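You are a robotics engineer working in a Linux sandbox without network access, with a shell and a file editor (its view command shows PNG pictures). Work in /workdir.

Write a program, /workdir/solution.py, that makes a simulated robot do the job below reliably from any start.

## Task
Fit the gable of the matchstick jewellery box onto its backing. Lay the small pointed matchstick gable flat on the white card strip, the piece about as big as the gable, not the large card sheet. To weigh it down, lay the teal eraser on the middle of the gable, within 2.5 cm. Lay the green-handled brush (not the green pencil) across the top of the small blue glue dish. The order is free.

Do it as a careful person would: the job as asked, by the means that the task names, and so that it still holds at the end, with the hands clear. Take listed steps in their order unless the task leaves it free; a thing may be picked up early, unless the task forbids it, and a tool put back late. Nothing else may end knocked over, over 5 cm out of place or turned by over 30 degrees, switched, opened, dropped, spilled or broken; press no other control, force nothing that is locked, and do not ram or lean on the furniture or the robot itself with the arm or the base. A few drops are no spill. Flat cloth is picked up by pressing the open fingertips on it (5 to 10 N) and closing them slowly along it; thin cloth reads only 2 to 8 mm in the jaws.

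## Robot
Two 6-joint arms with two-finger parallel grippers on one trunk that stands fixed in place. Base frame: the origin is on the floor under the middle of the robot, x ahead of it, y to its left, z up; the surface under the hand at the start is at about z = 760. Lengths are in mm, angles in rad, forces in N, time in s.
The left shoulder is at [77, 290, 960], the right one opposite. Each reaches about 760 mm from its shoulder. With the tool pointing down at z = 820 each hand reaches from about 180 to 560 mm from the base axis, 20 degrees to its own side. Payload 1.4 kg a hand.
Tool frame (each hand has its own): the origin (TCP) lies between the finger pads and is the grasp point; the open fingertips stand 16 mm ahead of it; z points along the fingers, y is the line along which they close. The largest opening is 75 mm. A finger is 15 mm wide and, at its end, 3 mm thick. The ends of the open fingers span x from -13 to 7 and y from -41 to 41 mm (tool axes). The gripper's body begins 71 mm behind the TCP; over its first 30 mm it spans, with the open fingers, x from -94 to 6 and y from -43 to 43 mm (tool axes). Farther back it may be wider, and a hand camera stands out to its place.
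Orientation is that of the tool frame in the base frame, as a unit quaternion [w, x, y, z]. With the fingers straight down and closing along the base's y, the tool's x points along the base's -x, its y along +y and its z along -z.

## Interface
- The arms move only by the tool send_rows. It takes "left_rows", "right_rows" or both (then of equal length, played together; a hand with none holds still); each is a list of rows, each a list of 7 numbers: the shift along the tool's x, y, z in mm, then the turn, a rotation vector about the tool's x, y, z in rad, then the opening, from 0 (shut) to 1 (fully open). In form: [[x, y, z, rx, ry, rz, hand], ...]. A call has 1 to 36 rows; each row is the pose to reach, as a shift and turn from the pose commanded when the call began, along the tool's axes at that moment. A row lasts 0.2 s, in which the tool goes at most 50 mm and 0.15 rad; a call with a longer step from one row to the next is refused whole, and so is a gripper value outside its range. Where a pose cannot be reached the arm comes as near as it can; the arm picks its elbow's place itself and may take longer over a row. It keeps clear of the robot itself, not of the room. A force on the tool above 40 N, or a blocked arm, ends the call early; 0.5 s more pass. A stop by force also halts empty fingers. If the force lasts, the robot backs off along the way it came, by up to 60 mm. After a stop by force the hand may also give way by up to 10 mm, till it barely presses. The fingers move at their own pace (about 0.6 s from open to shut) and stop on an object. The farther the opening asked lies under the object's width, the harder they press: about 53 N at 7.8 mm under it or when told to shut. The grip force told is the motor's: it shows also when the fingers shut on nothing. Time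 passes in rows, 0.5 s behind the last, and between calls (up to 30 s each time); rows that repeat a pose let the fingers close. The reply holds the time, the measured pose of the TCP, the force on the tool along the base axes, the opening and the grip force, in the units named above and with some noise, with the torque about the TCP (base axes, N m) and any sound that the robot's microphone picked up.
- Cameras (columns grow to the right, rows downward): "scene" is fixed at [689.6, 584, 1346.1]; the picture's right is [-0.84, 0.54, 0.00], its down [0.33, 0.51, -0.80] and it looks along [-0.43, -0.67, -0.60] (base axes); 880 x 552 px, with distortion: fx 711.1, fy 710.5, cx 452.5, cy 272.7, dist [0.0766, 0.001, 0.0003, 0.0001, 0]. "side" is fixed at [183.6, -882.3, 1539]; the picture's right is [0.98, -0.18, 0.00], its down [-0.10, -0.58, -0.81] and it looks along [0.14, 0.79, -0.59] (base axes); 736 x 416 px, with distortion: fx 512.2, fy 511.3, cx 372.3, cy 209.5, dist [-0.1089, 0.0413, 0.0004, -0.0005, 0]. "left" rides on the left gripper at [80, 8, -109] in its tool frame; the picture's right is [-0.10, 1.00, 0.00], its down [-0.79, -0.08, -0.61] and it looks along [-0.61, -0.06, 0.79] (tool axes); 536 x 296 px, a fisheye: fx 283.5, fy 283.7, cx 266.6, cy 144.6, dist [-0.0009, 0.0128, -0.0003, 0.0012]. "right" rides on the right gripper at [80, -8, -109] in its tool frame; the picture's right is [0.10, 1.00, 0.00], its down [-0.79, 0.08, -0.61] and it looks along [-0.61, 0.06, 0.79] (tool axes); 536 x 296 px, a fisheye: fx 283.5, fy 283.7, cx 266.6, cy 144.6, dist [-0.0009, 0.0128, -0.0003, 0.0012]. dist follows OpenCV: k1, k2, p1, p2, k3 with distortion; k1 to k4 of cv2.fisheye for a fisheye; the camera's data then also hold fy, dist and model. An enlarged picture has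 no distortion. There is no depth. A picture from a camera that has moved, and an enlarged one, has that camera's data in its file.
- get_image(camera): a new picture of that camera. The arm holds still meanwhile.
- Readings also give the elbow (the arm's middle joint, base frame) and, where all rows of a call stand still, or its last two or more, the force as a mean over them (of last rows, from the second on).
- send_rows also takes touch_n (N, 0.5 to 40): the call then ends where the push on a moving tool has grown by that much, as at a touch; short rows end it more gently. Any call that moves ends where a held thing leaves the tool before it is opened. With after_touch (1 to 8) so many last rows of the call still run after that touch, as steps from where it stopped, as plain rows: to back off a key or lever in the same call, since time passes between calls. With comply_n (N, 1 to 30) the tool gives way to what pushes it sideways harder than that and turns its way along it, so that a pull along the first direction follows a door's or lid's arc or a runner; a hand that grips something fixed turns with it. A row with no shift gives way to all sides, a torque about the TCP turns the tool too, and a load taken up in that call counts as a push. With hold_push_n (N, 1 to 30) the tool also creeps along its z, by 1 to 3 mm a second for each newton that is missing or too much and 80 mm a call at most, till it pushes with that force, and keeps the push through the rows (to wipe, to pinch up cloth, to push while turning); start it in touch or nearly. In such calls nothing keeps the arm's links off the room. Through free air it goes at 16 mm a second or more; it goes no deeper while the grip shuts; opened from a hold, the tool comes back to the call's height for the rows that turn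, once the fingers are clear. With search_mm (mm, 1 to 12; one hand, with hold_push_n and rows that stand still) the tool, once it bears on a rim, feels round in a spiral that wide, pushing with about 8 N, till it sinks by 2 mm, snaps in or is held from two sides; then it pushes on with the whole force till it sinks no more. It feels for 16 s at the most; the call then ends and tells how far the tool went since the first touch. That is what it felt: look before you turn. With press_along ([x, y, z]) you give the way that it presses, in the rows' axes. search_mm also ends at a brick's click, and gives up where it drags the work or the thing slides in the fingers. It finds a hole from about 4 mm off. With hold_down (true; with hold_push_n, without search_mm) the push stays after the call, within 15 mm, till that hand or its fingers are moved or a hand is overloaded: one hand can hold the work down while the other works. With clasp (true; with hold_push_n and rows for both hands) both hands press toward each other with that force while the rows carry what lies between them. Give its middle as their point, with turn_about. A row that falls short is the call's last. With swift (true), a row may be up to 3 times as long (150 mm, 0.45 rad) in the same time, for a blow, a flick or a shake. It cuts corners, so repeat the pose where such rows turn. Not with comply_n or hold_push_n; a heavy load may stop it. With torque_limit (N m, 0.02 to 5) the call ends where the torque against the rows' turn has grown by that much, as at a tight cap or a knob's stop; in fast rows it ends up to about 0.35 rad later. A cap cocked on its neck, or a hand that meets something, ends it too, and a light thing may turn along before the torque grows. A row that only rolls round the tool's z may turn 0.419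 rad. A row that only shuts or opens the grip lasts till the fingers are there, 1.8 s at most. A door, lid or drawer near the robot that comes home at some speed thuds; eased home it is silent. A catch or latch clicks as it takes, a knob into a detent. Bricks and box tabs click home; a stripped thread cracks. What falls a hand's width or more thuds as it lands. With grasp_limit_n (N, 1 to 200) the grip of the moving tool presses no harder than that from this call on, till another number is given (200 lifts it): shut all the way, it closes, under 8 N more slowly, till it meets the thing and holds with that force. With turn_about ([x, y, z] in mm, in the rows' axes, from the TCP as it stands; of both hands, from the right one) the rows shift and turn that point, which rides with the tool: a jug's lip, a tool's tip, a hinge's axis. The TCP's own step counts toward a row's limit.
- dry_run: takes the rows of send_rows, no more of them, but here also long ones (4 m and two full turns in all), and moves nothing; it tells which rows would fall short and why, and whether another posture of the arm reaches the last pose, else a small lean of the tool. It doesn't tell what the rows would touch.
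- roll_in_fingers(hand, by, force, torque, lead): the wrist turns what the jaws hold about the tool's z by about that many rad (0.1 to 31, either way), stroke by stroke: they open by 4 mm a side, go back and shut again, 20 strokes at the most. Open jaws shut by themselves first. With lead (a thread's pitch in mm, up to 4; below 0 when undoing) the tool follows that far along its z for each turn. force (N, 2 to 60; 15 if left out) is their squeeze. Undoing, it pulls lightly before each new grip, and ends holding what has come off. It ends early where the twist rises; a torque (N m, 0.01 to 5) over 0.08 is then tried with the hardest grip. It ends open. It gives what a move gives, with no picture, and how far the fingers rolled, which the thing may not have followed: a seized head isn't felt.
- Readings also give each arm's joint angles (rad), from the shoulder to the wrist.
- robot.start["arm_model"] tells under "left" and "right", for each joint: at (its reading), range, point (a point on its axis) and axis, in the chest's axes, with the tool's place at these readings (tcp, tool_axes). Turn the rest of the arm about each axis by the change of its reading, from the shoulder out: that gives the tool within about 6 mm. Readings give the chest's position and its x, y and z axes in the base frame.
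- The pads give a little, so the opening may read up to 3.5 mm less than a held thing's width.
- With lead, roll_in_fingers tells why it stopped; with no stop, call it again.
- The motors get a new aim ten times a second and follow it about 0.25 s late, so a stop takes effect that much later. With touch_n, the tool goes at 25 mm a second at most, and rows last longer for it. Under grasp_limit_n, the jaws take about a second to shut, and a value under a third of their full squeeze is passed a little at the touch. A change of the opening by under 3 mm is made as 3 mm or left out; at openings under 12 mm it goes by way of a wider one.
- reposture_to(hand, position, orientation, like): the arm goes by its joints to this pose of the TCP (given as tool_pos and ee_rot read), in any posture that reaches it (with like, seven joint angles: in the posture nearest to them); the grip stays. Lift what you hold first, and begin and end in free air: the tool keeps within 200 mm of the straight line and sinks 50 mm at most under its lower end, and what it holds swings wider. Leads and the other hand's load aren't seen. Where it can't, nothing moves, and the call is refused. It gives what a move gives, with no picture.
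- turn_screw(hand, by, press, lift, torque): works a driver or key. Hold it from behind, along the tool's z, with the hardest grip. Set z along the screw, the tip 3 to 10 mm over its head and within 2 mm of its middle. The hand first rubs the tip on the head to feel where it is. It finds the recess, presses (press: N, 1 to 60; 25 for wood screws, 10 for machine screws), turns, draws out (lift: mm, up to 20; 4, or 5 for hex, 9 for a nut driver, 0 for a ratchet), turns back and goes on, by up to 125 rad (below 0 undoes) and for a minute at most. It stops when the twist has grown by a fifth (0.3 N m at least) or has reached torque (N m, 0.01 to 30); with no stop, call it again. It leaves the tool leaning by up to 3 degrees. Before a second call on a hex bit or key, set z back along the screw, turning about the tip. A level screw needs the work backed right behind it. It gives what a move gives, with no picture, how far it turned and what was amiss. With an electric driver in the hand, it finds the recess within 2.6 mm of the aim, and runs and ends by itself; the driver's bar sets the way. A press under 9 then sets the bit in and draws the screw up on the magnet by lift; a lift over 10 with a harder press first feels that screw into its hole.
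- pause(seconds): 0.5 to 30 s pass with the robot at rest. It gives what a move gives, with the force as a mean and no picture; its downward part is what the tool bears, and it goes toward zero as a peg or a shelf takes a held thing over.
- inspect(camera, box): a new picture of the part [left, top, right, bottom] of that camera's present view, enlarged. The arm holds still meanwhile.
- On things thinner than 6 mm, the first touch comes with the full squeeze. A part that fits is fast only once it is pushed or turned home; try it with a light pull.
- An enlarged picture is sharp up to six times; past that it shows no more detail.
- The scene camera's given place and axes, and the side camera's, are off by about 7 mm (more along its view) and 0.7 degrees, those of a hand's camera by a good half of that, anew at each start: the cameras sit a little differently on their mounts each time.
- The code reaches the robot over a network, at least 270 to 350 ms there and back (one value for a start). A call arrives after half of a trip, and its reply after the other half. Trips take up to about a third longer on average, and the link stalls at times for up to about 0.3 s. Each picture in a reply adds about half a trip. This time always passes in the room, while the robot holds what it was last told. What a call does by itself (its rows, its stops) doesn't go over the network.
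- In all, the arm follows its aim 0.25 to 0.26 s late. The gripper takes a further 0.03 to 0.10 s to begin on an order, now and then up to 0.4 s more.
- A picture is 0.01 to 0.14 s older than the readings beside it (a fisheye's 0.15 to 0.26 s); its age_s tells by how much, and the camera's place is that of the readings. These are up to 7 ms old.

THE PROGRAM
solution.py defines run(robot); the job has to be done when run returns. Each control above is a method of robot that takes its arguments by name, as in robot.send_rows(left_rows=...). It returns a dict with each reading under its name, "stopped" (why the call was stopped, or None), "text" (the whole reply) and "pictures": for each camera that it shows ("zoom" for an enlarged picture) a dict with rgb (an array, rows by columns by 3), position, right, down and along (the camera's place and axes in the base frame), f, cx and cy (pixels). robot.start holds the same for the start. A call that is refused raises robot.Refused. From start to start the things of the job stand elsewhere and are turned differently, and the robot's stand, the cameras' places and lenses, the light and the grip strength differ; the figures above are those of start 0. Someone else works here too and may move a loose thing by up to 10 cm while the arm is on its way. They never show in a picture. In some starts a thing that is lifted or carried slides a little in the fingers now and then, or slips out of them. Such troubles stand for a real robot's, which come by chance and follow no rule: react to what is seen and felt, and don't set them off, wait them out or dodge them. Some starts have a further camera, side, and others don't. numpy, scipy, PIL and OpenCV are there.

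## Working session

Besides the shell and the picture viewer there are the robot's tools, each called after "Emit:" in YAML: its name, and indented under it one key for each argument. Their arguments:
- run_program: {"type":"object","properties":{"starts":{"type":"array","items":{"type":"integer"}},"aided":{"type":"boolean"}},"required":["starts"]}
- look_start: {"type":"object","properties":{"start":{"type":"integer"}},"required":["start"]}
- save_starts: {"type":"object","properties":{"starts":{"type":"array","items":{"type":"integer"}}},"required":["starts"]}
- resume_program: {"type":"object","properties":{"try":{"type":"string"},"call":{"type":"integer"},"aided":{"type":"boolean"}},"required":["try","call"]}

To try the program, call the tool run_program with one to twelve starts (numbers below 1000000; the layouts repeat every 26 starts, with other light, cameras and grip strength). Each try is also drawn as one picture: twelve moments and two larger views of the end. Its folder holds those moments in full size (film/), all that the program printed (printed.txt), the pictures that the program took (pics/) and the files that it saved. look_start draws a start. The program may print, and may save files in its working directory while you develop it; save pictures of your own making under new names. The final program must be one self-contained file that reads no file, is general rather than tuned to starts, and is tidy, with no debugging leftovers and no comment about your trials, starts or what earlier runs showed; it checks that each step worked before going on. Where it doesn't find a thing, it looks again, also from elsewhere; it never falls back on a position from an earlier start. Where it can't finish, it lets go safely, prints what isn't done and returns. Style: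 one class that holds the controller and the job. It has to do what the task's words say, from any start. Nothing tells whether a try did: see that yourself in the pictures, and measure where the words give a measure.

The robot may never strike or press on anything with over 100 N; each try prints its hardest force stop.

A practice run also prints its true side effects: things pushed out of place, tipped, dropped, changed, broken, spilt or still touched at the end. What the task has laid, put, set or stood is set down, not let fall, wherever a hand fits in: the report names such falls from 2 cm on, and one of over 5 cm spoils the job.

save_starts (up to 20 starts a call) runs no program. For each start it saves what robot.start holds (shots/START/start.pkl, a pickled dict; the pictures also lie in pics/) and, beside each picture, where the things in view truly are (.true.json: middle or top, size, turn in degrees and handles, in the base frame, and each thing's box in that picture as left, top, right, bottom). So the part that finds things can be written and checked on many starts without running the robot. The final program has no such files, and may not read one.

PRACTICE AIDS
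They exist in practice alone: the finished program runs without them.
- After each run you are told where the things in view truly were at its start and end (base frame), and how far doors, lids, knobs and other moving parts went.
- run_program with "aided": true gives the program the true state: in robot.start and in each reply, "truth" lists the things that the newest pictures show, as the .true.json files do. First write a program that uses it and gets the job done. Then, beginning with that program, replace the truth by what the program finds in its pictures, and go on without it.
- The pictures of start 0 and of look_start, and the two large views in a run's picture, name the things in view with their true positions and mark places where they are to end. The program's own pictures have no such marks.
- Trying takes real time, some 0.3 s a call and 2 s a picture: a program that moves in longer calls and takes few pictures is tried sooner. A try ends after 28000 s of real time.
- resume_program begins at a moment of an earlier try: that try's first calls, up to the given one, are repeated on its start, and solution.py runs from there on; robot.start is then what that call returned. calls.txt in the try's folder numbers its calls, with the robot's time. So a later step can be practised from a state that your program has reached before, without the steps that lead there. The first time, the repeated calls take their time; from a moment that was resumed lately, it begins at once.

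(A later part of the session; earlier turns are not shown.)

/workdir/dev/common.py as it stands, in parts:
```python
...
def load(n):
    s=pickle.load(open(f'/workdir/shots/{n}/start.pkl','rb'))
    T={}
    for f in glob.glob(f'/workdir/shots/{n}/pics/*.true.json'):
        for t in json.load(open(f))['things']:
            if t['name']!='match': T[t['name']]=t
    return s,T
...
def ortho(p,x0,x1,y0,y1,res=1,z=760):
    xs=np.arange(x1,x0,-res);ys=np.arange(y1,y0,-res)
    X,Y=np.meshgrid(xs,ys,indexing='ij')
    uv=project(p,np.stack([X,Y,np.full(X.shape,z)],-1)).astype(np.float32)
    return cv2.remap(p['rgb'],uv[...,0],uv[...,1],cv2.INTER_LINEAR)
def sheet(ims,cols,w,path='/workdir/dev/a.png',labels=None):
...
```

```bash
cd /workdir; ls; ls dev runs; cat dev/common.py; cat dev/base2.py
```

```text
dev
pics
runs
shots
solution.py
start0
dev:
V.pkl
a.png
b.png
ba.pkl
ba2.pkl
base.py
base2.py
common.py
gaff.py
gba.py
gerr.py
gfit.py
gfit2.py
m1.py
poses.pkl
scene_0.png
scene_12.png
scene_16.png
scene_20.png
scene_24.png
scene_4.png
scene_8.png
top_0.png
top_13.png

runs:
003_start0
004_start0
004_start25
004_start6
005_start12
005_start6
006_start15
006_start24
006_start6
006_start9
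import pickle,json,glob,os,numpy as np,cv2
def load(n):
    s=pickle.load(open(f'/workdir/shots/{n}/start.pkl','rb'))
    T={}
    for f in glob.glob(f'/workdir/shots/{n}/pics/*.true.json'):
        for t in json.load(open(f))['things']:
            if t['name']!='match': T[t['name']]=t
    return s,T
def project(p,P):
    d=np.asarray(P,float)-p['position']
    x=d@p['right'];y=d@p['down'];z=d@p['along']
    fy=p.get('fy',p['f']); k=p.get('dist'); m=p.get('model')
    if m=='fisheye':
        r=np.hypot(x,y);th=np.arctan2(r,z);t2=th*th
        s=th*(1+t2*(k[0]+t2*(k[1]+t2*(k[2]+t2*k[3]))))/np.maximum(r,1e-9)
        a,b=x*s,y*s
    else:
        a,b=x/z,y/z
        if k is not None:
            r2=a*a+b*b;g=1+r2*(k[0]+r2*(k[1]+r2*k[4]))
            a,b=a*g+2*k[2]*a*b+k[3]*(r2+2*a*a),b*g+k[2]*(r2+2*b*b)+2*k[3]*a*b
    return np.stack([p['cx']+p['f']*a,p['cy']+fy*b],-1)
def ortho(p,x0,x1,y0,y1,res=1,z=760):
    xs=np.arange(x1,x0,-res);ys=np.arange(y1,y0,-res)
    X,Y=np.meshgrid(xs,ys,indexing='ij')
    uv=project(p,np.stack([X,Y,np.full(X.shape,z)],-1)).astype(np.float32)
    return cv2.remap(p['rgb'],uv[...,0],uv[...,1],cv2.INTER_LINEAR)
def sheet(ims,cols,w,path='/workdir/dev/a.png',labels=None):
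    out=[]
    for i,im in enumerate(ims):
        if im.ndim==2: im=np.dstack([im]*3)
        im=cv2.resize(im,(w,int(round(im.shape[0]*w/im.shape[1]))),interpolation=cv2.INTER_AREA if im.shape[1]>w else cv2.INTER_CUBIC).copy()
        if labels is not None: cv2.putText(im,str(labels[i]),(4,16),0,0.5,(255,0,255),1)
        out.append(im)
    rows=[]
    for i in range(0,len(out),cols):
        r=out[i:i+cols];h=max(a.shape[0] for a in r)
        row=np.zeros((h,w*cols,3),np.uint8)
        for j,a in enumerate(r): row[:a.shape[0],j*w:j*w+w]=a
        rows.append(row)
    cv2.imwrite(path,np.vstack(rows)[...,::-1])
import numpy as np, pickle, cv2
from scipy.spatial.transform import Rotation as Rot
from scipy import ndimage as ndi
DOWN=np.diag([-1.,1,-1])
def project(p,P):
    d=np.asarray(P,float)-p['position']
    x=d@p['right'];y=d@p['down'];z=d@p['along']
    fy=p.get('fy',p['f']); k=p.get('dist'); m=p.get('model')
    if m=='fisheye':
        r=np.hypot(x,y);th=np.arctan2(r,z);t2=th*th
        s=th*(1+t2*(k[0]+t2*(k[1]+t2*(k[2]+t2*k[3]))))/np.maximum(r,1e-9)
        a,b=x*s,y*s
    else:
        a,b=x/z,y/z
        if k is not None:
            r2=a*a+b*b;g=1+r2*(k[0]+r2*(k[1]+r2*k[4]))
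            a,b=a*g+2*k[2]*a*b+k[3]*(r2+2*a*a),b*g+k[2]*(r2+2*b*b)+2*k[3]*a*b
    return np.stack([p['cx']+p['f']*a,p['cy']+fy*b],-1)
def attitude(ang): return Rot.from_euler('ZYX',[ang[0],-ang[1],ang[2]],degrees=True).as_matrix()@DOWN
class X:
    def __init__(s,robot):
        s.r=robot; s.last=robot.start; s.log=[('start',robot.start)]; s.model=robot.start['arm_model']
        s.g={'left':1,'right':1}; s.T={}; s.rec('start',robot.start)
    def rec(s,tag,r):
        if 'left_tool_pos' in r: s.last=r
        for t in r.get('truth',[]): s.T[t['name']]=t
        s.log.append((tag,dict(r,state=s.last if r is not s.last else None)))
        for k in r:
            if 'out of reach' in k: print(tag,r[k])
        if r.get('stopped'): print(tag,'STOP',r['stopped'])
        return r
    def pose(s,h):
        q=s.last[h+'_ee_rot']; return np.array(s.last[h+'_tool_pos']),Rot.from_quat([*q[1:],q[0]]).as_matrix()
    def bearing(s,h,p):
        a=np.array(s.model[h]['point'][0]); return np.degrees(np.arctan2(p[1]-a[1],p[0]-a[0]))
    def angles(s,h):
        p,R=s.pose(h); a=Rot.from_matrix(R@DOWN).as_euler('ZYX',degrees=True)*[1,-1,1]
        b=s.bearing(h,p); a[0]=b+(a[0]-b+180)%360-180; return a
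    def fk(s,h,q):
        m=s.model[h]; R=np.eye(3); t=np.array(s.r.start['chest position'],float); ax=[];pt=[]
        for j,v in zip((0,1,3,4,5,6),q):
            a=np.array(m['axis'][j]);a/=np.linalg.norm(a);c=np.array(m['point'][j]); ax.append(R@a);pt.append(R@c+t)
            Q=cv2.Rodrigues(a*(v-m['at'][j]))[0]; t=t+R@(c-Q@c); R=R@Q
        p=R@m['tcp']+t; ax=np.array(ax)
        return p,R@np.array(m['tool_axes']).T,np.vstack([np.cross(ax,p-np.array(pt)).T/200,ax.T])
    def margin(s,h,p,ang):
        m=s.model[h]; rg=np.array(m['range'])[[0,1,3,4,5,6]]; sg=np.sign(m['axis'][0][2]); b=s.bearing(h,p); G=attitude(ang)
        q=np.array([sg*np.radians(b),.8,1.3,1.04,1.57,sg*np.radians(b-ang[0])])
        for it in range(30):
            c,R,J=s.fk(h,q); e=np.r_[(p-c)/200,cv2.Rodrigues(G@R.T)[0].ravel()]
            if np.linalg.norm(e)<2e-3: return min((q-rg[:,0]).min(),(rg[:,1]-q).min(),(q[2]-0.25)/3),q
            d=np.linalg.solve(J.T@J+1e-4*np.eye(6),J.T@e); q=q+d*min(1,0.4/abs(d).max())
        return -1,q
    def go(s,h,p,ang,g=None,step=30,hold=1,tag='go',**kw):
        if g is not None: s.g[h]=g
        p0,R0=s.pose(h); a0=s.angles(h); p=np.array(p,float); ang=np.array(ang,float)
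        n=int(max(1,np.ceil(np.linalg.norm(p-p0)/step),np.ceil(np.linalg.norm(ang-a0)/7)))
        if n>22:
            s.go(h,(p+p0)/2,(ang+a0)/2,g,step,0,tag,**kw); return s.go(h,p,ang,g,step,hold,tag,**kw)
        rows=[[*map(float,R0.T@(p-p0)*f),*map(float,Rot.from_matrix(R0.T@attitude(a0+(ang-a0)*f)).as_rotvec()),s.g[h]] for f in np.arange(1,n+1)/n]; rows+=[rows[-1]]*hold
        return s.rec(tag+':'+h,s.r.send_rows(**{h+'_rows':rows},**kw))
    def settle(s,h,p,ang,tol=1.5,n=6,**kw):
        for i in range(n):
            s.go(h,p,ang,**kw); e=np.array(p)-s.pose(h)[0]; ea=np.array(ang)-s.angles(h)
            if np.linalg.norm(e)<tol and abs(ea[1:]).max()<0.4 and abs(ea[0])<1.5: break
        print('settle',i+1,e.round(1),ea.round(2))
    def pic(s,c): return s.rec('pic:'+c,s.r.get_image(camera=c))['pictures'][c]
    def zoom(s,c,box,tag='zoom'): return s.rec(tag+':'+c,s.r.inspect(camera=c,box=[int(b) for b in box]))['pictures']['zoom']
    def save(s): pickle.dump(s.log,open('log.pkl','wb'))
```

```bash
cd /workdir; cat dev/gfit.py; cat dev/gfit2.py; cat solution.py | tail -80
```

```text
from common import *
from scipy.spatial.transform import Rotation as Rot
from scipy.optimize import least_squares
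from scipy import ndimage as ndi
px=np.array([(748,93),(768,97),(783,104),(800,112),(818,120),(831,132),(847,140),(863,150),(878,162),(897,170),(912,181),(930,190),(945,201),(966,209),(987,216),(970,233),(955,249),(946,266),(933,283),(926,298),(912,313),(907,329),(897,343),(888,359),(877,376),(865,390),(850,402),(836,417),(820,431)],float)
b0,b1=np.array([722,105.]),np.array([792,435.])
f=lambda p:np.stack([p[...,0],-p[...,1]],-1)*0.2
H=f(px);b0=f(b0);b1=f(b1); ey=(b0-b1)/np.linalg.norm(b0-b1); ex=np.array([ey[1],-ey[0]]); o=(b0+b1)/2
H0=np.stack([(H-o)@ex,(H-o)@ey],1)
def redness(rgb):
    a=rgb.astype(np.float32)+8
    q=(a[...,0]-a[...,1])/(a[...,0]+a[...,1])-0.5*np.maximum(a[...,1]-a[...,2],0)/(a[...,1]+a[...,2])
    return np.clip((q-0.12)/0.3,0,1)
RES=0.25
gx,gy=np.meshgrid(np.arange(-6,56,RES),np.arange(-44,44,RES))
def template(H,shape,blur=0.4):
    r,l,fan=shape
    d=np.full(gx.shape,9.)
    for h in H:
        u=h-np.array([-fan,0]);u/=np.linalg.norm(u)
        a=(gx-h[0])*u[0]+(gy-h[1])*u[1]; b=-(gx-h[0])*u[1]+(gy-h[1])*u[0]
        d=np.minimum(d,np.hypot(np.maximum(abs(a)-l,0),b)-r)
    return ndi.gaussian_filter(np.clip(0.5-d/RES,0,1),blur/RES)
def warp(p,img,pose,z=0):
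    # pose: gable frame in base frame as read (rotvec,trans)
    P=Rot.from_rotvec(pose[:3]).apply(np.stack([gx.ravel(),gy.ravel(),np.full(gx.size,z)],1))+pose[3:]
    uv=project(p,P).reshape(*gx.shape,2).astype(np.float32)
    return cv2.remap(img,uv[...,0],uv[...,1],cv2.INTER_LINEAR)
def init(p):
    a=p['rgb'].astype(float); m=((a[...,0]-a[...,2])/(a.sum(2)+30)>0.08).astype(np.float32)
    xs=np.arange(200,650.);ys=np.arange(-300,300.)
    X,Y=np.meshgrid(xs,ys); uv=project(p,np.dstack([X,Y,X*0+761.5])).astype(np.float32)
    M=cv2.remap(m,uv[...,0],uv[...,1],1)>0.5; R=cv2.remap(redness(p['rgb']),uv[...,0],uv[...,1],1)>0.5
    lab,n=ndi.label(ndi.binary_closing(M,iterations=2)); M=lab==1+np.argmax(np.bincount(lab.ravel())[1:]); R&=M
    c=np.array([X[M].mean(),Y[M].mean()]); r=np.array([X[R].mean(),Y[R].mean()]); u=(r-c)/np.linalg.norm(r-c)
    return np.array([0,0,np.arctan2(u[1],u[0]),*(c-18*u),761.5])
def fit(p,pose,H,shape,blurs=(4,2,1,0.4)):
    red=redness(p['rgb'])
    for b in blurs:
        T=template(H,shape,b); st=max(1,int(b/RES/1.5)); p0=pose.copy()
        def res(d): return (ndi.gaussian_filter(warp(p,red,p0+d*[.02,.02,.02,1,1,1]),b/RES)-T)[::st,::st].ravel()
        d=np.zeros(6)
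        for it in range(12):
            r=res(d);J=np.stack([(res(d+e*.15)-res(d-e*.15))/.3 for e in np.eye(6)],1)
            s=-np.linalg.solve(J.T@J+np.eye(6)*(0.02 if b>1.5 else 1e-4),J.T@r); d+=s
            if abs(s).max()<0.01: break
        pose=p0+d*[.02,.02,.02,1,1,1]
    return pose,np.sqrt(np.mean(res(d)**2))
if __name__=='__main__':
    L=pickle.load(open('../runs/005_start12/log.pkl','rb'))
    V=[(L[i][1]['pictures']['zoom'],L[i-2][1]) for i in range(17,54,3)]
    shape=(1.6,1.3,45); ims=[];poses=[]
    for p,r in V:
        pose,e=fit(p,init(p),H0,shape); poses.append(pose)
        n=Rot.from_rotvec(pose[:3]).apply([0,0,1]); print(np.degrees(n[:2]).round(2),pose[3:].round(1),round(e,4),r['right_joint angles'])
        im=warp(p,p['rgb'],pose); im[cv2.Canny((template(H0,shape,0.2)>0.5).astype(np.uint8)*255,50,100)>0]=(0,0,255); ims.append(im)
    ims.append((np.mean([warp(p,redness(p['rgb']),q) for (p,r),q in zip(V,poses)],0)*255).astype(np.uint8))
    sheet(ims,7,270); pickle.dump(poses,open('poses.pkl','wb')); print(H0.round(1).tolist())
import os; os.environ['OMP_NUM_THREADS']='1'; os.environ['OPENBLAS_NUM_THREADS']='1'
from common import *
from scipy.spatial.transform import Rotation as Rot
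from scipy.optimize import least_squares
from scipy import ndimage as ndi
from gfit import H0,redness
def tool(r,h):
    q=r[h+'_ee_rot']; return np.array(r[h+'_tool_pos']),Rot.from_quat([*q[1:],q[0]]).as_matrix()
def axes(p): return np.stack([p['right'],p['down'],p['along']],1)
def tips(p,st,h):
    t,R=tool(st,h); w=st[h+'_opening']/2+1.8
    N=np.array([[5.5,-w,14.8],[5.5,w,14.8]]); uv0=project(p,t+N@R.T); s=np.linalg.norm(uv0[1]-uv0[0])/(2*w)
    g=p['rgb'].astype(np.float32).max(2); out=[]
    for u,v in uv0:
        r=int(16*s); x0,y0=max(0,int(u)-r),max(0,int(v)-r); a=g[y0:int(v)+r+int(5*s),x0:int(u)+r]
        lo,hi=np.percentile(a,4),np.percentile(a,70); lab,n=ndi.label(ndi.binary_opening(a<lo+0.3*(hi-lo),iterations=1))
        k=np.bincount(lab[-2])[1:].argmax()+1; ys,xs=np.nonzero(lab==k); yt=ys.min(); xt=int(xs[ys<yt+3].mean())
        m=int(4*s); b=a[max(0,yt-m):yt+m,max(0,xt-m):xt+m]; bg=np.median(b[:m//2]); fg=np.percentile(b,5)
        b=cv2.resize(b,None,fx=4,fy=4,interpolation=cv2.INTER_CUBIC)<(bg+fg)/2
        ys,xs=np.nonzero(b); k=ys<ys.min()+1.5*s*4
        out.append([x0+max(0,xt-m)+(xs[k].mean()+.5)/4-.5,y0+max(0,yt-m)+(ys[k].mean()+.5)/4-.5])
    out=np.array(out); c0=R.T@(p['position']-t); A0=R.T@axes(p); ax=(N.mean(0)-c0);ax/=np.linalg.norm(ax)
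    def cam(d):
        A=Rot.from_rotvec(ax*d[3]/100).as_matrix()@A0; return c0+d[:3],A
    def res(d):
        c,A=cam(d); return (project(dict(p,position=c,right=A[:,0],down=A[:,1],along=A[:,2]),N)-out).ravel()
    d=least_squares(res,np.zeros(4)).x
    return cam(d),d
def fixcam(p,st,h,mount):
    t,R=tool(st,h); A=R@mount[1]; return dict(p,position=t+R@mount[0],right=A[:,0],down=A[:,1],along=A[:,2])
def sdf(P,H,shape):
    r,l,fan=shape; u=H+[fan,0]; u=u/np.linalg.norm(u,axis=1)[:,None]; d=P[:,None]-H
    a=(d*u).sum(2); b=d[...,1]*u[:,0]-d[...,0]*u[:,1]
    return (np.hypot(np.maximum(abs(a)-l,0),b)-r).min(1)
def tmpl(H,shape,blur,res,P=None):
    gx,gy=np.meshgrid(np.arange(-12,64,res),np.arange(-50,50,res)); G=np.stack([gx.ravel(),gy.ravel()],1)
    near=np.min(np.linalg.norm(G[:,None]-H0,axis=2),1)<4.5+2.5*blur
    T=np.zeros(len(G)); T[near]=np.clip(0.5-sdf(G[near],H,shape)/res,0,1)
    T=ndi.gaussian_filter(T.reshape(gx.shape),blur/res).ravel()
    return np.c_[G[near],np.zeros(near.sum())],T[near]
def sample(p,img,pose,P):
    uv=project(p,Rot.from_rotvec(pose[:3]).apply(P)+pose[3:]); return ndi.map_coordinates(img,[uv[:,1],uv[:,0]],order=1)
def blurred(p,pose,b): return cv2.GaussianBlur(redness(p['rgb']),(0,0),b*p['f']/np.linalg.norm(pose[3:]-p['position'])*0.92)
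def fit(p,pose,TT):
    for b,(P,T) in TT:
        img=blurred(p,pose,b); p0=pose.copy(); S=np.array([.02,.02,.02,1,1,1])
        s=least_squares(lambda d:np.r_[sample(p,img,p0+(d-1)*S,P)-T,(d-1)*0.02],np.ones(6),diff_step=0.02,max_nfev=25); pose=p0+(s.x-1)*S
    return pose,np.sqrt(np.mean(s.fun**2))
def init(p,c):
    a=p['rgb'].astype(float); m=((a[...,0]-a[...,2])/(a.sum(2)+30)>0.07).astype(np.float32)
    X,Y=np.meshgrid(np.arange(-70,70.)+c[0],np.arange(-70,70.)+c[1]); uv=project(p,np.dstack([X,Y,X*0+761.5])).astype(np.float32)
    M=cv2.remap(m,uv[...,0],uv[...,1],1)>0.5; R=cv2.remap(redness(p['rgb']),uv[...,0],uv[...,1],1)>0.5
    lab,n=ndi.label(ndi.binary_closing(M,iterations=2)); M=lab==1+np.argmax(np.bincount(lab.ravel())[1:]); R&=M
    c=np.array([X[M].mean(),Y[M].mean()]); r=np.array([X[R].mean(),Y[R].mean()]); u=(r-c)/np.linalg.norm(r-c)
    return np.array([0,0,np.arctan2(u[1],u[0]),*(c-18*u),761.5])
if __name__=='__main__':
    shape=(1.6,1.3,45); TT=[(b,tmpl(H0,shape,b,max(.3,b/2))) for b in(4,2,1,.4)]; V=[]
    for n in (6,15,24,9):
        L=pickle.load(open(f'../runs/006_start{n}/log.pkl','rb')); M={}
        for t,r in L:
            for a in r.get('truth',[]):
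                if a['name']=='matchstick gable': g=a
            if t.startswith('tips'):
                h=t[5:]; M[h],d=tips(r['pictures']['zoom'],r['state'],h); print(n,h,'mount',d.round(2))
            if t.startswith('gable'):
                h=t[6:]; p=fixcam(r['pictures']['zoom'],r['state'],h,M[h])
                try: pose,e=fit(p,init(p,g['centre']),TT)
                except Exception as ex: print('fail');continue
                V.append(dict(n=n,h=h,p=p,pose=pose,e=e,g=g,st=r['state']))
    pickle.dump(V,open('V.pkl','wb'))
    from gfit import warp
    sheet([warp(v['p'],v['p']['rgb'],v['pose']) for v in V],12,150,labels=[f"{i} {v['e']:.3f}" for i,v in enumerate(V)])
        r=np.hypot(x,y);th=np.arctan2(r,z);t2=th*th
        s=th*(1+t2*(k[0]+t2*(k[1]+t2*(k[2]+t2*k[3]))))/np.maximum(r,1e-9)
        a,b=x*s,y*s
    else:
        a,b=x/z,y/z
        if k is not None:
            r2=a*a+b*b;g=1+r2*(k[0]+r2*(k[1]+r2*k[4]))
            a,b=a*g+2*k[2]*a*b+k[3]*(r2+2*a*a),b*g+k[2]*(r2+2*b*b)+2*k[3]*a*b
    return np.stack([p['cx']+p['f']*a,p['cy']+fy*b],-1)
def attitude(ang): return Rot.from_euler('ZYX',[ang[0],-ang[1],ang[2]],degrees=True).as_matrix()@DOWN
class X:
    def __init__(s,robot):
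        s.r=robot; s.last=robot.start; s.log=[('start',robot.start)]; s.model=robot.start['arm_model']
        s.g={'left':1,'right':1}; s.T={}; s.rec('start',robot.start)
    def rec(s,tag,r):
        if 'left_tool_pos' in r: s.last=r
        for t in r.get('truth',[]): s.T[t['name']]=t
        s.log.append((tag,dict(r,state=s.last if r is not s.last else None)))
        for k in r:
            if 'out of reach' in k: print(tag,r[k])
        if r.get('stopped'): print(tag,'STOP',r['stopped'])
        return r
    def pose(s,h):
        q=s.last[h+'_ee_rot']; return np.array(s.last[h+'_tool_pos']),Rot.from_quat([*q[1:],q[0]]).as_matrix()
    def bearing(s,h,p):
        a=np.array(s.model[h]['point'][0]); return np.degrees(np.arctan2(p[1]-a[1],p[0]-a[0]))
    def angles(s,h):
        p,R=s.pose(h); a=Rot.from_matrix(R@DOWN).as_euler('ZYX',degrees=True)*[1,-1,1]
        b=s.bearing(h,p); a[0]=b+(a[0]-b+180)%360-180; return a
    def fk(s,h,q):
        m=s.model[h]; R=np.eye(3); t=np.array(s.r.start['chest position'],float); ax=[];pt=[]
        for j,v in zip((0,1,3,4,5,6),q):
            a=np.array(m['axis'][j]);a/=np.linalg.norm(a);c=np.array(m['point'][j]); ax.append(R@a);pt.append(R@c+t)
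            Q=cv2.Rodrigues(a*(v-m['at'][j]))[0]; t=t+R@(c-Q@c); R=R@Q
        p=R@m['tcp']+t; ax=np.array(ax)
        return p,R@np.array(m['tool_axes']).T,np.vstack([np.cross(ax,p-np.array(pt)).T/200,ax.T])
    def margin(s,h,p,ang):
        m=s.model[h]; rg=np.array(m['range'])[[0,1,3,4,5,6]]; sg=np.sign(m['axis'][0][2]); b=s.bearing(h,p); G=attitude(ang)
        q=np.array([sg*np.radians(b),.8,1.3,1.04,1.57,sg*np.radians(b-ang[0])])
        for it in range(30):
            c,R,J=s.fk(h,q); e=np.r_[(p-c)/200,cv2.Rodrigues(G@R.T)[0].ravel()]
            if np.linalg.norm(e)<2e-3: return min((q-rg[:,0]).min(),(rg[:,1]-q).min(),(q[2]-0.25)/3),q
            d=np.linalg.solve(J.T@J+1e-4*np.eye(6),J.T@e); q=q+d*min(1,0.4/abs(d).max())
        return -1,q
    def go(s,h,p,ang,g=None,step=30,hold=1,tag='go',**kw):
        if g is not None: s.g[h]=g
        p0,R0=s.pose(h); a0=s.angles(h); p=np.array(p,float); ang=np.array(ang,float)
        n=int(max(1,np.ceil(np.linalg.norm(p-p0)/step),np.ceil(np.linalg.norm(ang-a0)/7)))
        if n>22:
            s.go(h,(p+p0)/2,(ang+a0)/2,g,step,0,tag,**kw); return s.go(h,p,ang,g,step,hold,tag,**kw)
        rows=[[*map(float,R0.T@(p-p0)*f),*map(float,Rot.from_matrix(R0.T@attitude(a0+(ang-a0)*f)).as_rotvec()),s.g[h]] for f in np.arange(1,n+1)/n]; rows+=[rows[-1]]*hold
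        return s.rec(tag+':'+h,s.r.send_rows(**{h+'_rows':rows},**kw))
    def settle(s,h,p,ang,tol=1.5,n=6,**kw):
        for i in range(n):
            s.go(h,p,ang,**kw); e=np.array(p)-s.pose(h)[0]; ea=np.array(ang)-s.angles(h)
            if np.linalg.norm(e)<tol and abs(ea[1:]).max()<0.4 and abs(ea[0])<1.5: break
        print('settle',i+1,e.round(1),ea.round(2))
    def pic(s,c): return s.rec('pic:'+c,s.r.get_image(camera=c))['pictures'][c]
    def zoom(s,c,box,tag='zoom'): return s.rec(tag+':'+c,s.r.inspect(camera=c,box=[int(b) for b in box]))['pictures']['zoom']
    def save(s): pickle.dump(s.log,open('log.pkl','wb'))
def run(robot):
    x=X(robot)
    for h in('left','right'): x.zoom(h,[170,60,370,170],'tips')
    x.go('left',[300,340,950],[0,0,0]); x.go('right',[300,-340,950],[0,0,0])
    for h in('right','left'):
        sg=1 if h=='right' else -1
        g=np.array(x.T['matchstick gable']['centre']); b=x.bearing(h,g)
        if x.margin(h,np.array([g[0],g[1],860]),[b+70,0,0])[0]<0.03: continue
        x.go(h,[g[0],g[1],860],[b+70,0,0]); x.pic(h); x.pic('scene')
        for yaw in (105,70,35,0,-35,-70,-105):
            g=np.array(x.T['matchstick gable']['centre']); p=np.array([g[0],g[1],805]); ang=[b+yaw,0,0]
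            if x.margin(h,p,ang)[0]<0.03: print('skip',h,yaw); continue
            x.settle(h,p,ang,tol=3,n=3); x.pic(h); x.zoom(h,[180,10,356,186],'gable')
        x.go(h,[g[0],g[1],850],x.angles(h))
        x.go(h,[300,-340*sg,950],[0,0,0])
    sc=robot.start['pictures']['scene']
    p=np.array([480,150,900]); d=sc['position']-p
    x.go('left',p,[np.degrees(np.arctan2(d[1],d[0]))*0-90,0,0]); x.go('left',p,[-90,0,50]); u,v=project(sc,p); x.zoom('scene',[u-74,v-46,u+74,v+46],'finger')
    x.go('left',p,[-90,0,50],g=0,hold=4); x.zoom('scene',[u-74,v-46,u+74,v+46],'finger')
    x.save()
```

View /workdir/start0/pics/000_scene.png

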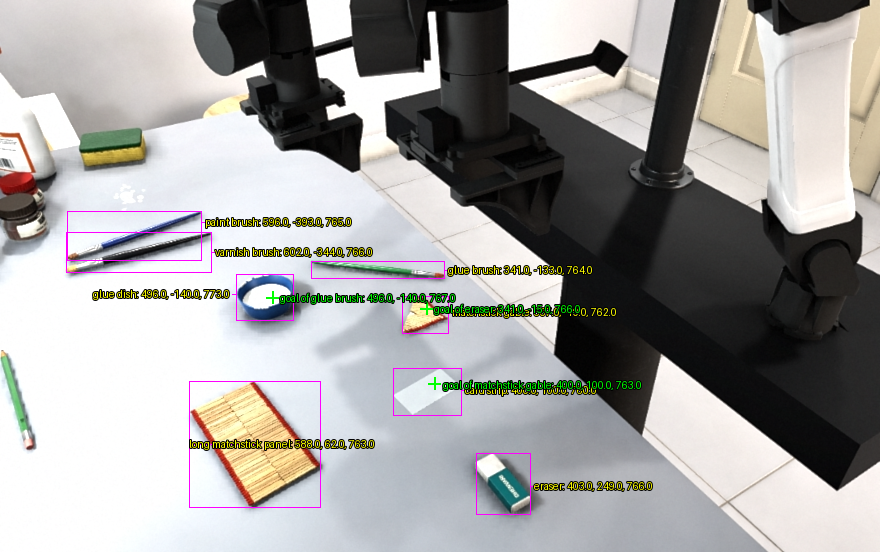

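```bash
cd /workdir/dev; nproc; python -c "
from common import *
import numpy as np
np.set_printoptions(suppress=True,precision=2,linewidth=200)
s,T=load(0)
for k,t in T.items(): print(k,{a:b for a,b in t.items() if a not in('name','box')})
print(s['arm_model']['left'])
th,V=pickle.load(open('ba2.pkl','rb')); print(th[:58].reshape(29,2).round(2).tolist(),th[58:])
ims=[]
for n in range(0,12):
    s,T=load(n); ims.append(ortho(s['pictures']['scene'],180,800,-450,450,1.5))
sheet(ims,3,600,labels=range(12))
"
```

```text
2
matchstick gable {'centre': [337.0, -10.0, 762.0], 'size': [56.0, 72.0, 3.0], 'yaw': 124.0, 'tilt': 0, 'foot_top_z': [760.0, 763.0]}
card strip {'centre': [400.0, 100.0, 760.0], 'corners': [[436.0, 85.0, 760.0], [432.0, 122.0, 760.0], [364.0, 114.0, 760.0], [368.0, 77.0, 760.0]], 'top_z': 760.0, 'own_corners': [[364.0, 114.0, 760.0], [368.0, 77.0, 760.0], [436.0, 85.0, 760.0], [432.0, 122.0, 760.0]], 'lies_open': 1.0}
eraser {'centre': [403.0, 249.0, 766.0], 'size': [62.0, 22.0, 12.0], 'yaw': -90.0, 'tilt': 0, 'foot_top_z': [760.0, 772.0]}
glue brush {'centre': [341.0, -133.0, 764.0], 'size': [190.0, 8.0, 8.0], 'yaw': 137.0, 'tilt': 0, 'foot_top_z': [760.0, 768.0]}
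glue dish {'centre': [496.0, -140.0, 773.0], 'size': [70.0, 68.0, 27.0], 'yaw': 27.0, 'tilt': 0, 'foot_top_z': [760.0, 787.0]}
varnish brush {'centre': [602.0, -344.0, 766.0], 'size': [190.0, 12.0, 12.0], 'yaw': -4.0, 'tilt': 0, 'foot_top_z': [760.0, 772.0]}
long matchstick panel {'centre': [588.0, 62.0, 763.0], 'size': [155.0, 90.0, 5.0], 'yaw': -90.0, 'tilt': 0, 'foot_top_z': [760.0, 765.0]}
paint brush {'centre': [596.0, -393.0, 765.0], 'size': [190.0, 10.0, 10.0], 'yaw': 7.0, 'tilt': 0, 'foot_top_z': [760.0, 770.0]}
{'at': [0.53302, 0.25901, 0.0, 1.44758, 1.42227, 1.56312, 0.53267], 'range': [[-2.58309, 3.01942], [-1.53589, 2.05949], [0.0, 0.0], [0.03491, 3.05433], [-1.53589, 1.53589], [0.03491, 3.10669], [-2.05949, 2.05949]], 'point': [[60.0, 300.0, -40.9], [77.2, 289.8, 0.0], [77.2, 289.8, 0.0], [135.4, 255.5, 255.2], [351.5, 128.0, 281.5], [386.4, 107.4, 208.0], [352.6, 127.0, 172.2]], 'axis': [[0.0, 0.0, -1.0], [0.5082, 0.8612, 0.0], [0.0, 0.0, 0.0], [0.5082, 0.8612, 0.0], [0.5082, 0.8612, 0.0], [0.8612, -0.5081, 0.0128], [-0.0071, 0.0131, 0.9999]], 'slides': [False, False, False, False, False, False, False], 'tcp': [309.5, 125.3, 40.9], 'tool_axes': [[-1.0, 0.0004, -0.0071], [0.0005, 0.9999, -0.0131], [0.0071, -0.0131, -0.9999]]}
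[[6.39, 34.33], [9.59, 32.82], [11.92, 30.72], [15.49, 28.91], [18.37, 26.63], [20.39, 24.0], [22.99, 21.56], [25.79, 19.04], [28.2, 16.49], [31.34, 14.0], [34.12, 11.3], [36.83, 8.72], [39.47, 6.17], [43.54, 3.61], [47.17, 0.94], [43.31, -1.93], [39.71, -4.4], [37.02, -6.99], [34.14, -9.82], [31.89, -12.42], [29.02, -15.24], [26.82, -17.63], [24.58, -20.33], [21.78, -22.82], [18.84, -25.18], [16.17, -27.7], [11.97, -29.48], [9.56, -31.7], [5.58, -33.76]] [ 1.57  1.4  90.3 ]
```

View /workdir/dev/a.png

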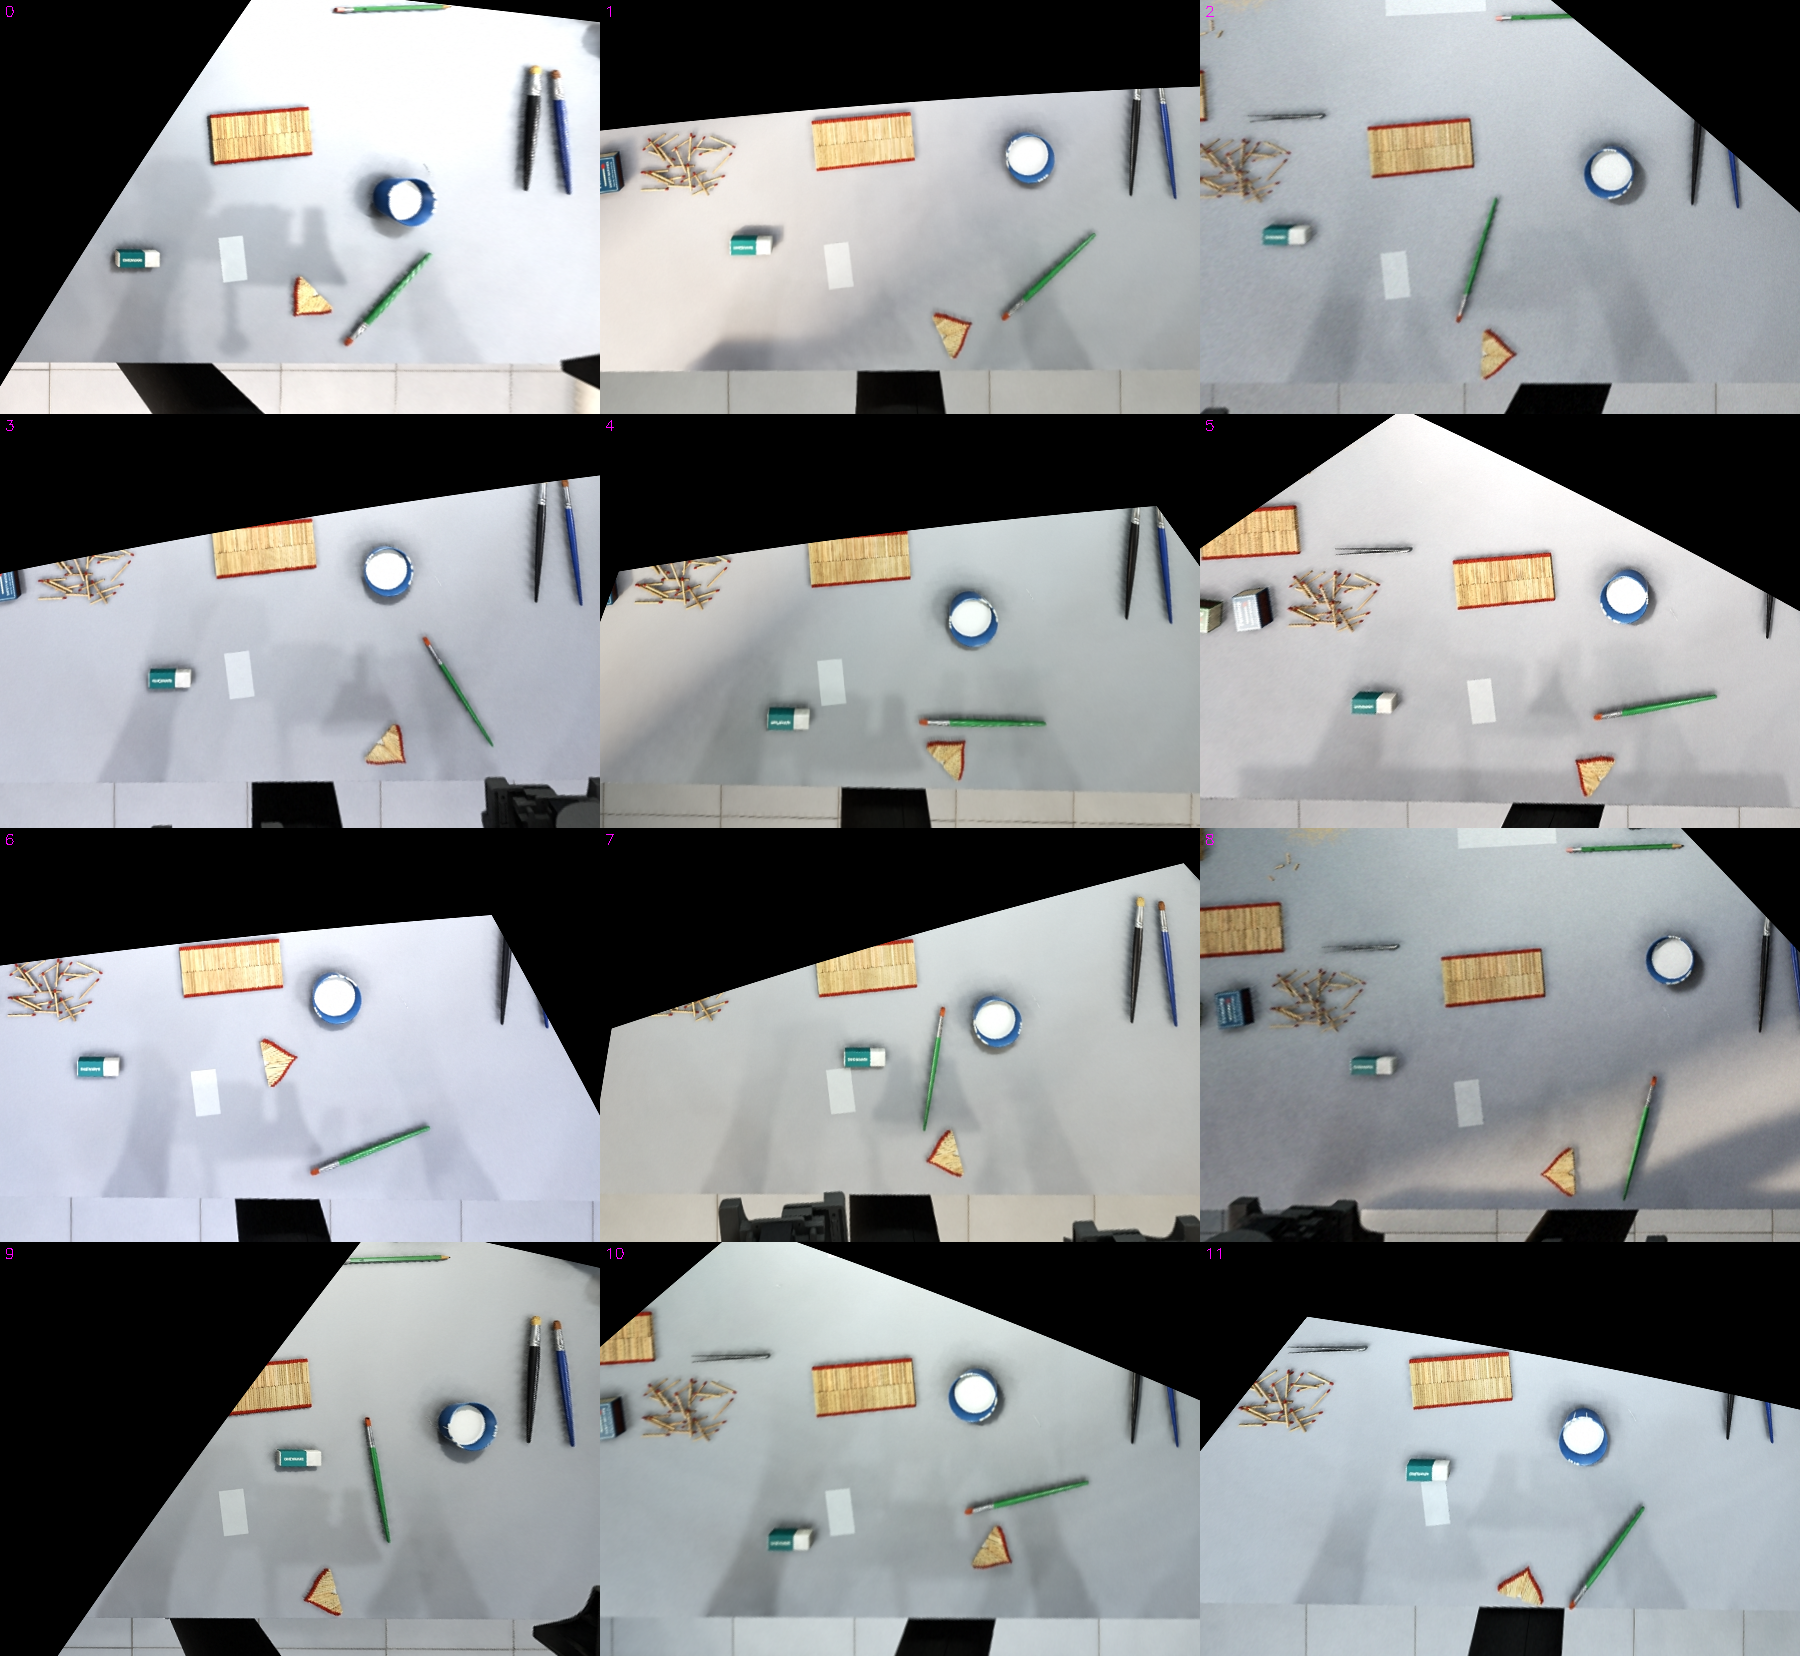

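```bash
cd /workdir/dev; cat > cstat.py <<'E'
from common import *
np.set_printoptions(suppress=True,precision=2,linewidth=200)
def wb(rgb,ref):
    g=ref.reshape(-1,3).astype(float); g=g[g.min(1)>60]; w=np.median(g/g.mean(1,keepdims=True),0); return rgb/w,np.median(g.mean(1))
names=set()
S={}
for n in range(40):
    s,T=load(n); names|=set(T)
    for c in ('scene','side'):
        p=s['pictures'][c]; ref=ortho(p,280,600,-300,300,4)
        for k,t in T.items():
            if k not in('eraser','glue brush','glue dish','matchstick gable') and 'box' not in k and 'pencil' not in k and 'sponge' not in k and 'paint' not in k: continue
            x,y,z=t['centre']; im=ortho(p,x-35,x+35,y-35,y+35,1,z)
            im,lv=wb(im,ref); h=cv2.cvtColor(np.float32(im/255),cv2.COLOR_RGB2HSV); m=(h[...,1]>0.3)&(h[...,2]>0.12)
            if m.sum()>150: S.setdefault(k,[]).append([*np.percentile(h[...,0][m],[20,50,80]),np.median(h[...,1][m]),np.median(h[...,2][m])*255/lv])
for k,v in S.items():
    v=np.array(v); print(k,len(v),'min',v.min(0),'med',np.median(v,0),'max',v.max(0))
P={}
for n in range(26):
    s,T=load(n); c=np.array(T['card strip']['centre'])*[1,1,0]
    for k,t in T.items():
        if 'size' in t: P.setdefault(k,[]).append([*(np.array(t['centre'])-c+[400,100,0])[:2],*t['size'],t['foot_top_z'][1]])
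for k,v in P.items(): print(k,len(v),np.min(v,0),np.max(v,0)[:2])
E
python cstat.py
python - <<'E'
import sys; sys.path.insert(0,'/workdir/dev')
from common import *
L=pickle.load(open('/workdir/runs/006_start9/log.pkl','rb'))
ims=[r['pictures'][t[4:]]['rgb'] for t,r in L if t.startswith('pic:') and 'scene' not in t][:8:2]
L=pickle.load(open('/workdir/runs/006_start6/log.pkl','rb'))
ims+=[r['pictures'][t[4:]]['rgb'] for t,r in L if t.startswith('pic:') and 'scene' not in t][::3][:5]
sheet(ims,3,536)
E
```

```text
matchstick gable 80 min [ 6.75 25.88 34.94  0.36  0.9 ] med [17.68 36.66 39.81  0.41  1.11] max [28.97 42.09 48.27  0.55  1.56]
eraser 79 min [169.49 171.94 172.52   0.34   0.5 ] med [175.8  177.93 179.41   0.62   0.67] max [180.37 182.79 186.41   0.77   0.98]
glue brush 80 min [ 37.1  122.75 124.29   0.32   0.35] med [131.07 132.3  133.88   0.5    0.68] max [137.28 138.96 141.06   0.63   1.05]
glue dish 80 min [207.82 209.91 211.4    0.43   0.28] med [212.58 213.91 215.35   0.6    0.58] max [216.51 218.17 221.21   0.77   0.9 ]
paint brush 24 min [223.09 223.78 224.5    0.38   0.36] med [224.26 225.33 226.14   0.59   0.62] max [227.71 228.67 229.91   0.69   0.76]
matchbox 1 min [202.14 204.04 208.47   0.37   0.65] med [202.14 204.04 208.47   0.37   0.65] max [202.14 204.04 208.47   0.37   0.65]
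blue matchbox tray 1 min [202.18 204.1  208.65   0.37   0.65] med [202.18 204.1  208.65   0.37   0.65] max [202.18 204.1  208.65   0.37   0.65]
matchstick gable 26 [ 276. -132.   56.   72.    3.  763.] [447. 118.]
eraser 26 [348.   5.  62.  22.  12. 772.] [484. 265.]
glue brush 26 [ 313. -251.  190.    8.    8.  768.] [454. -22.]
glue dish 26 [ 496. -236.   70.   68.   27.  787.] [619. -89.]
varnish brush 10 [ 602. -344.  190.   12.   12.  772.] [ 602. -344.]
long matchstick panel 23 [588.  62. 155.  90.   5. 765.] [588.  62.]
paint brush 9 [ 596. -393.  190.   10.   10.  770.] [ 596. -393.]
tweezers 3 [632. 263. 121.   8.   8. 768.] [632. 263.]
matchbox 1 [545. 445.  53.  37.  15. 775.] [545. 445.]
```

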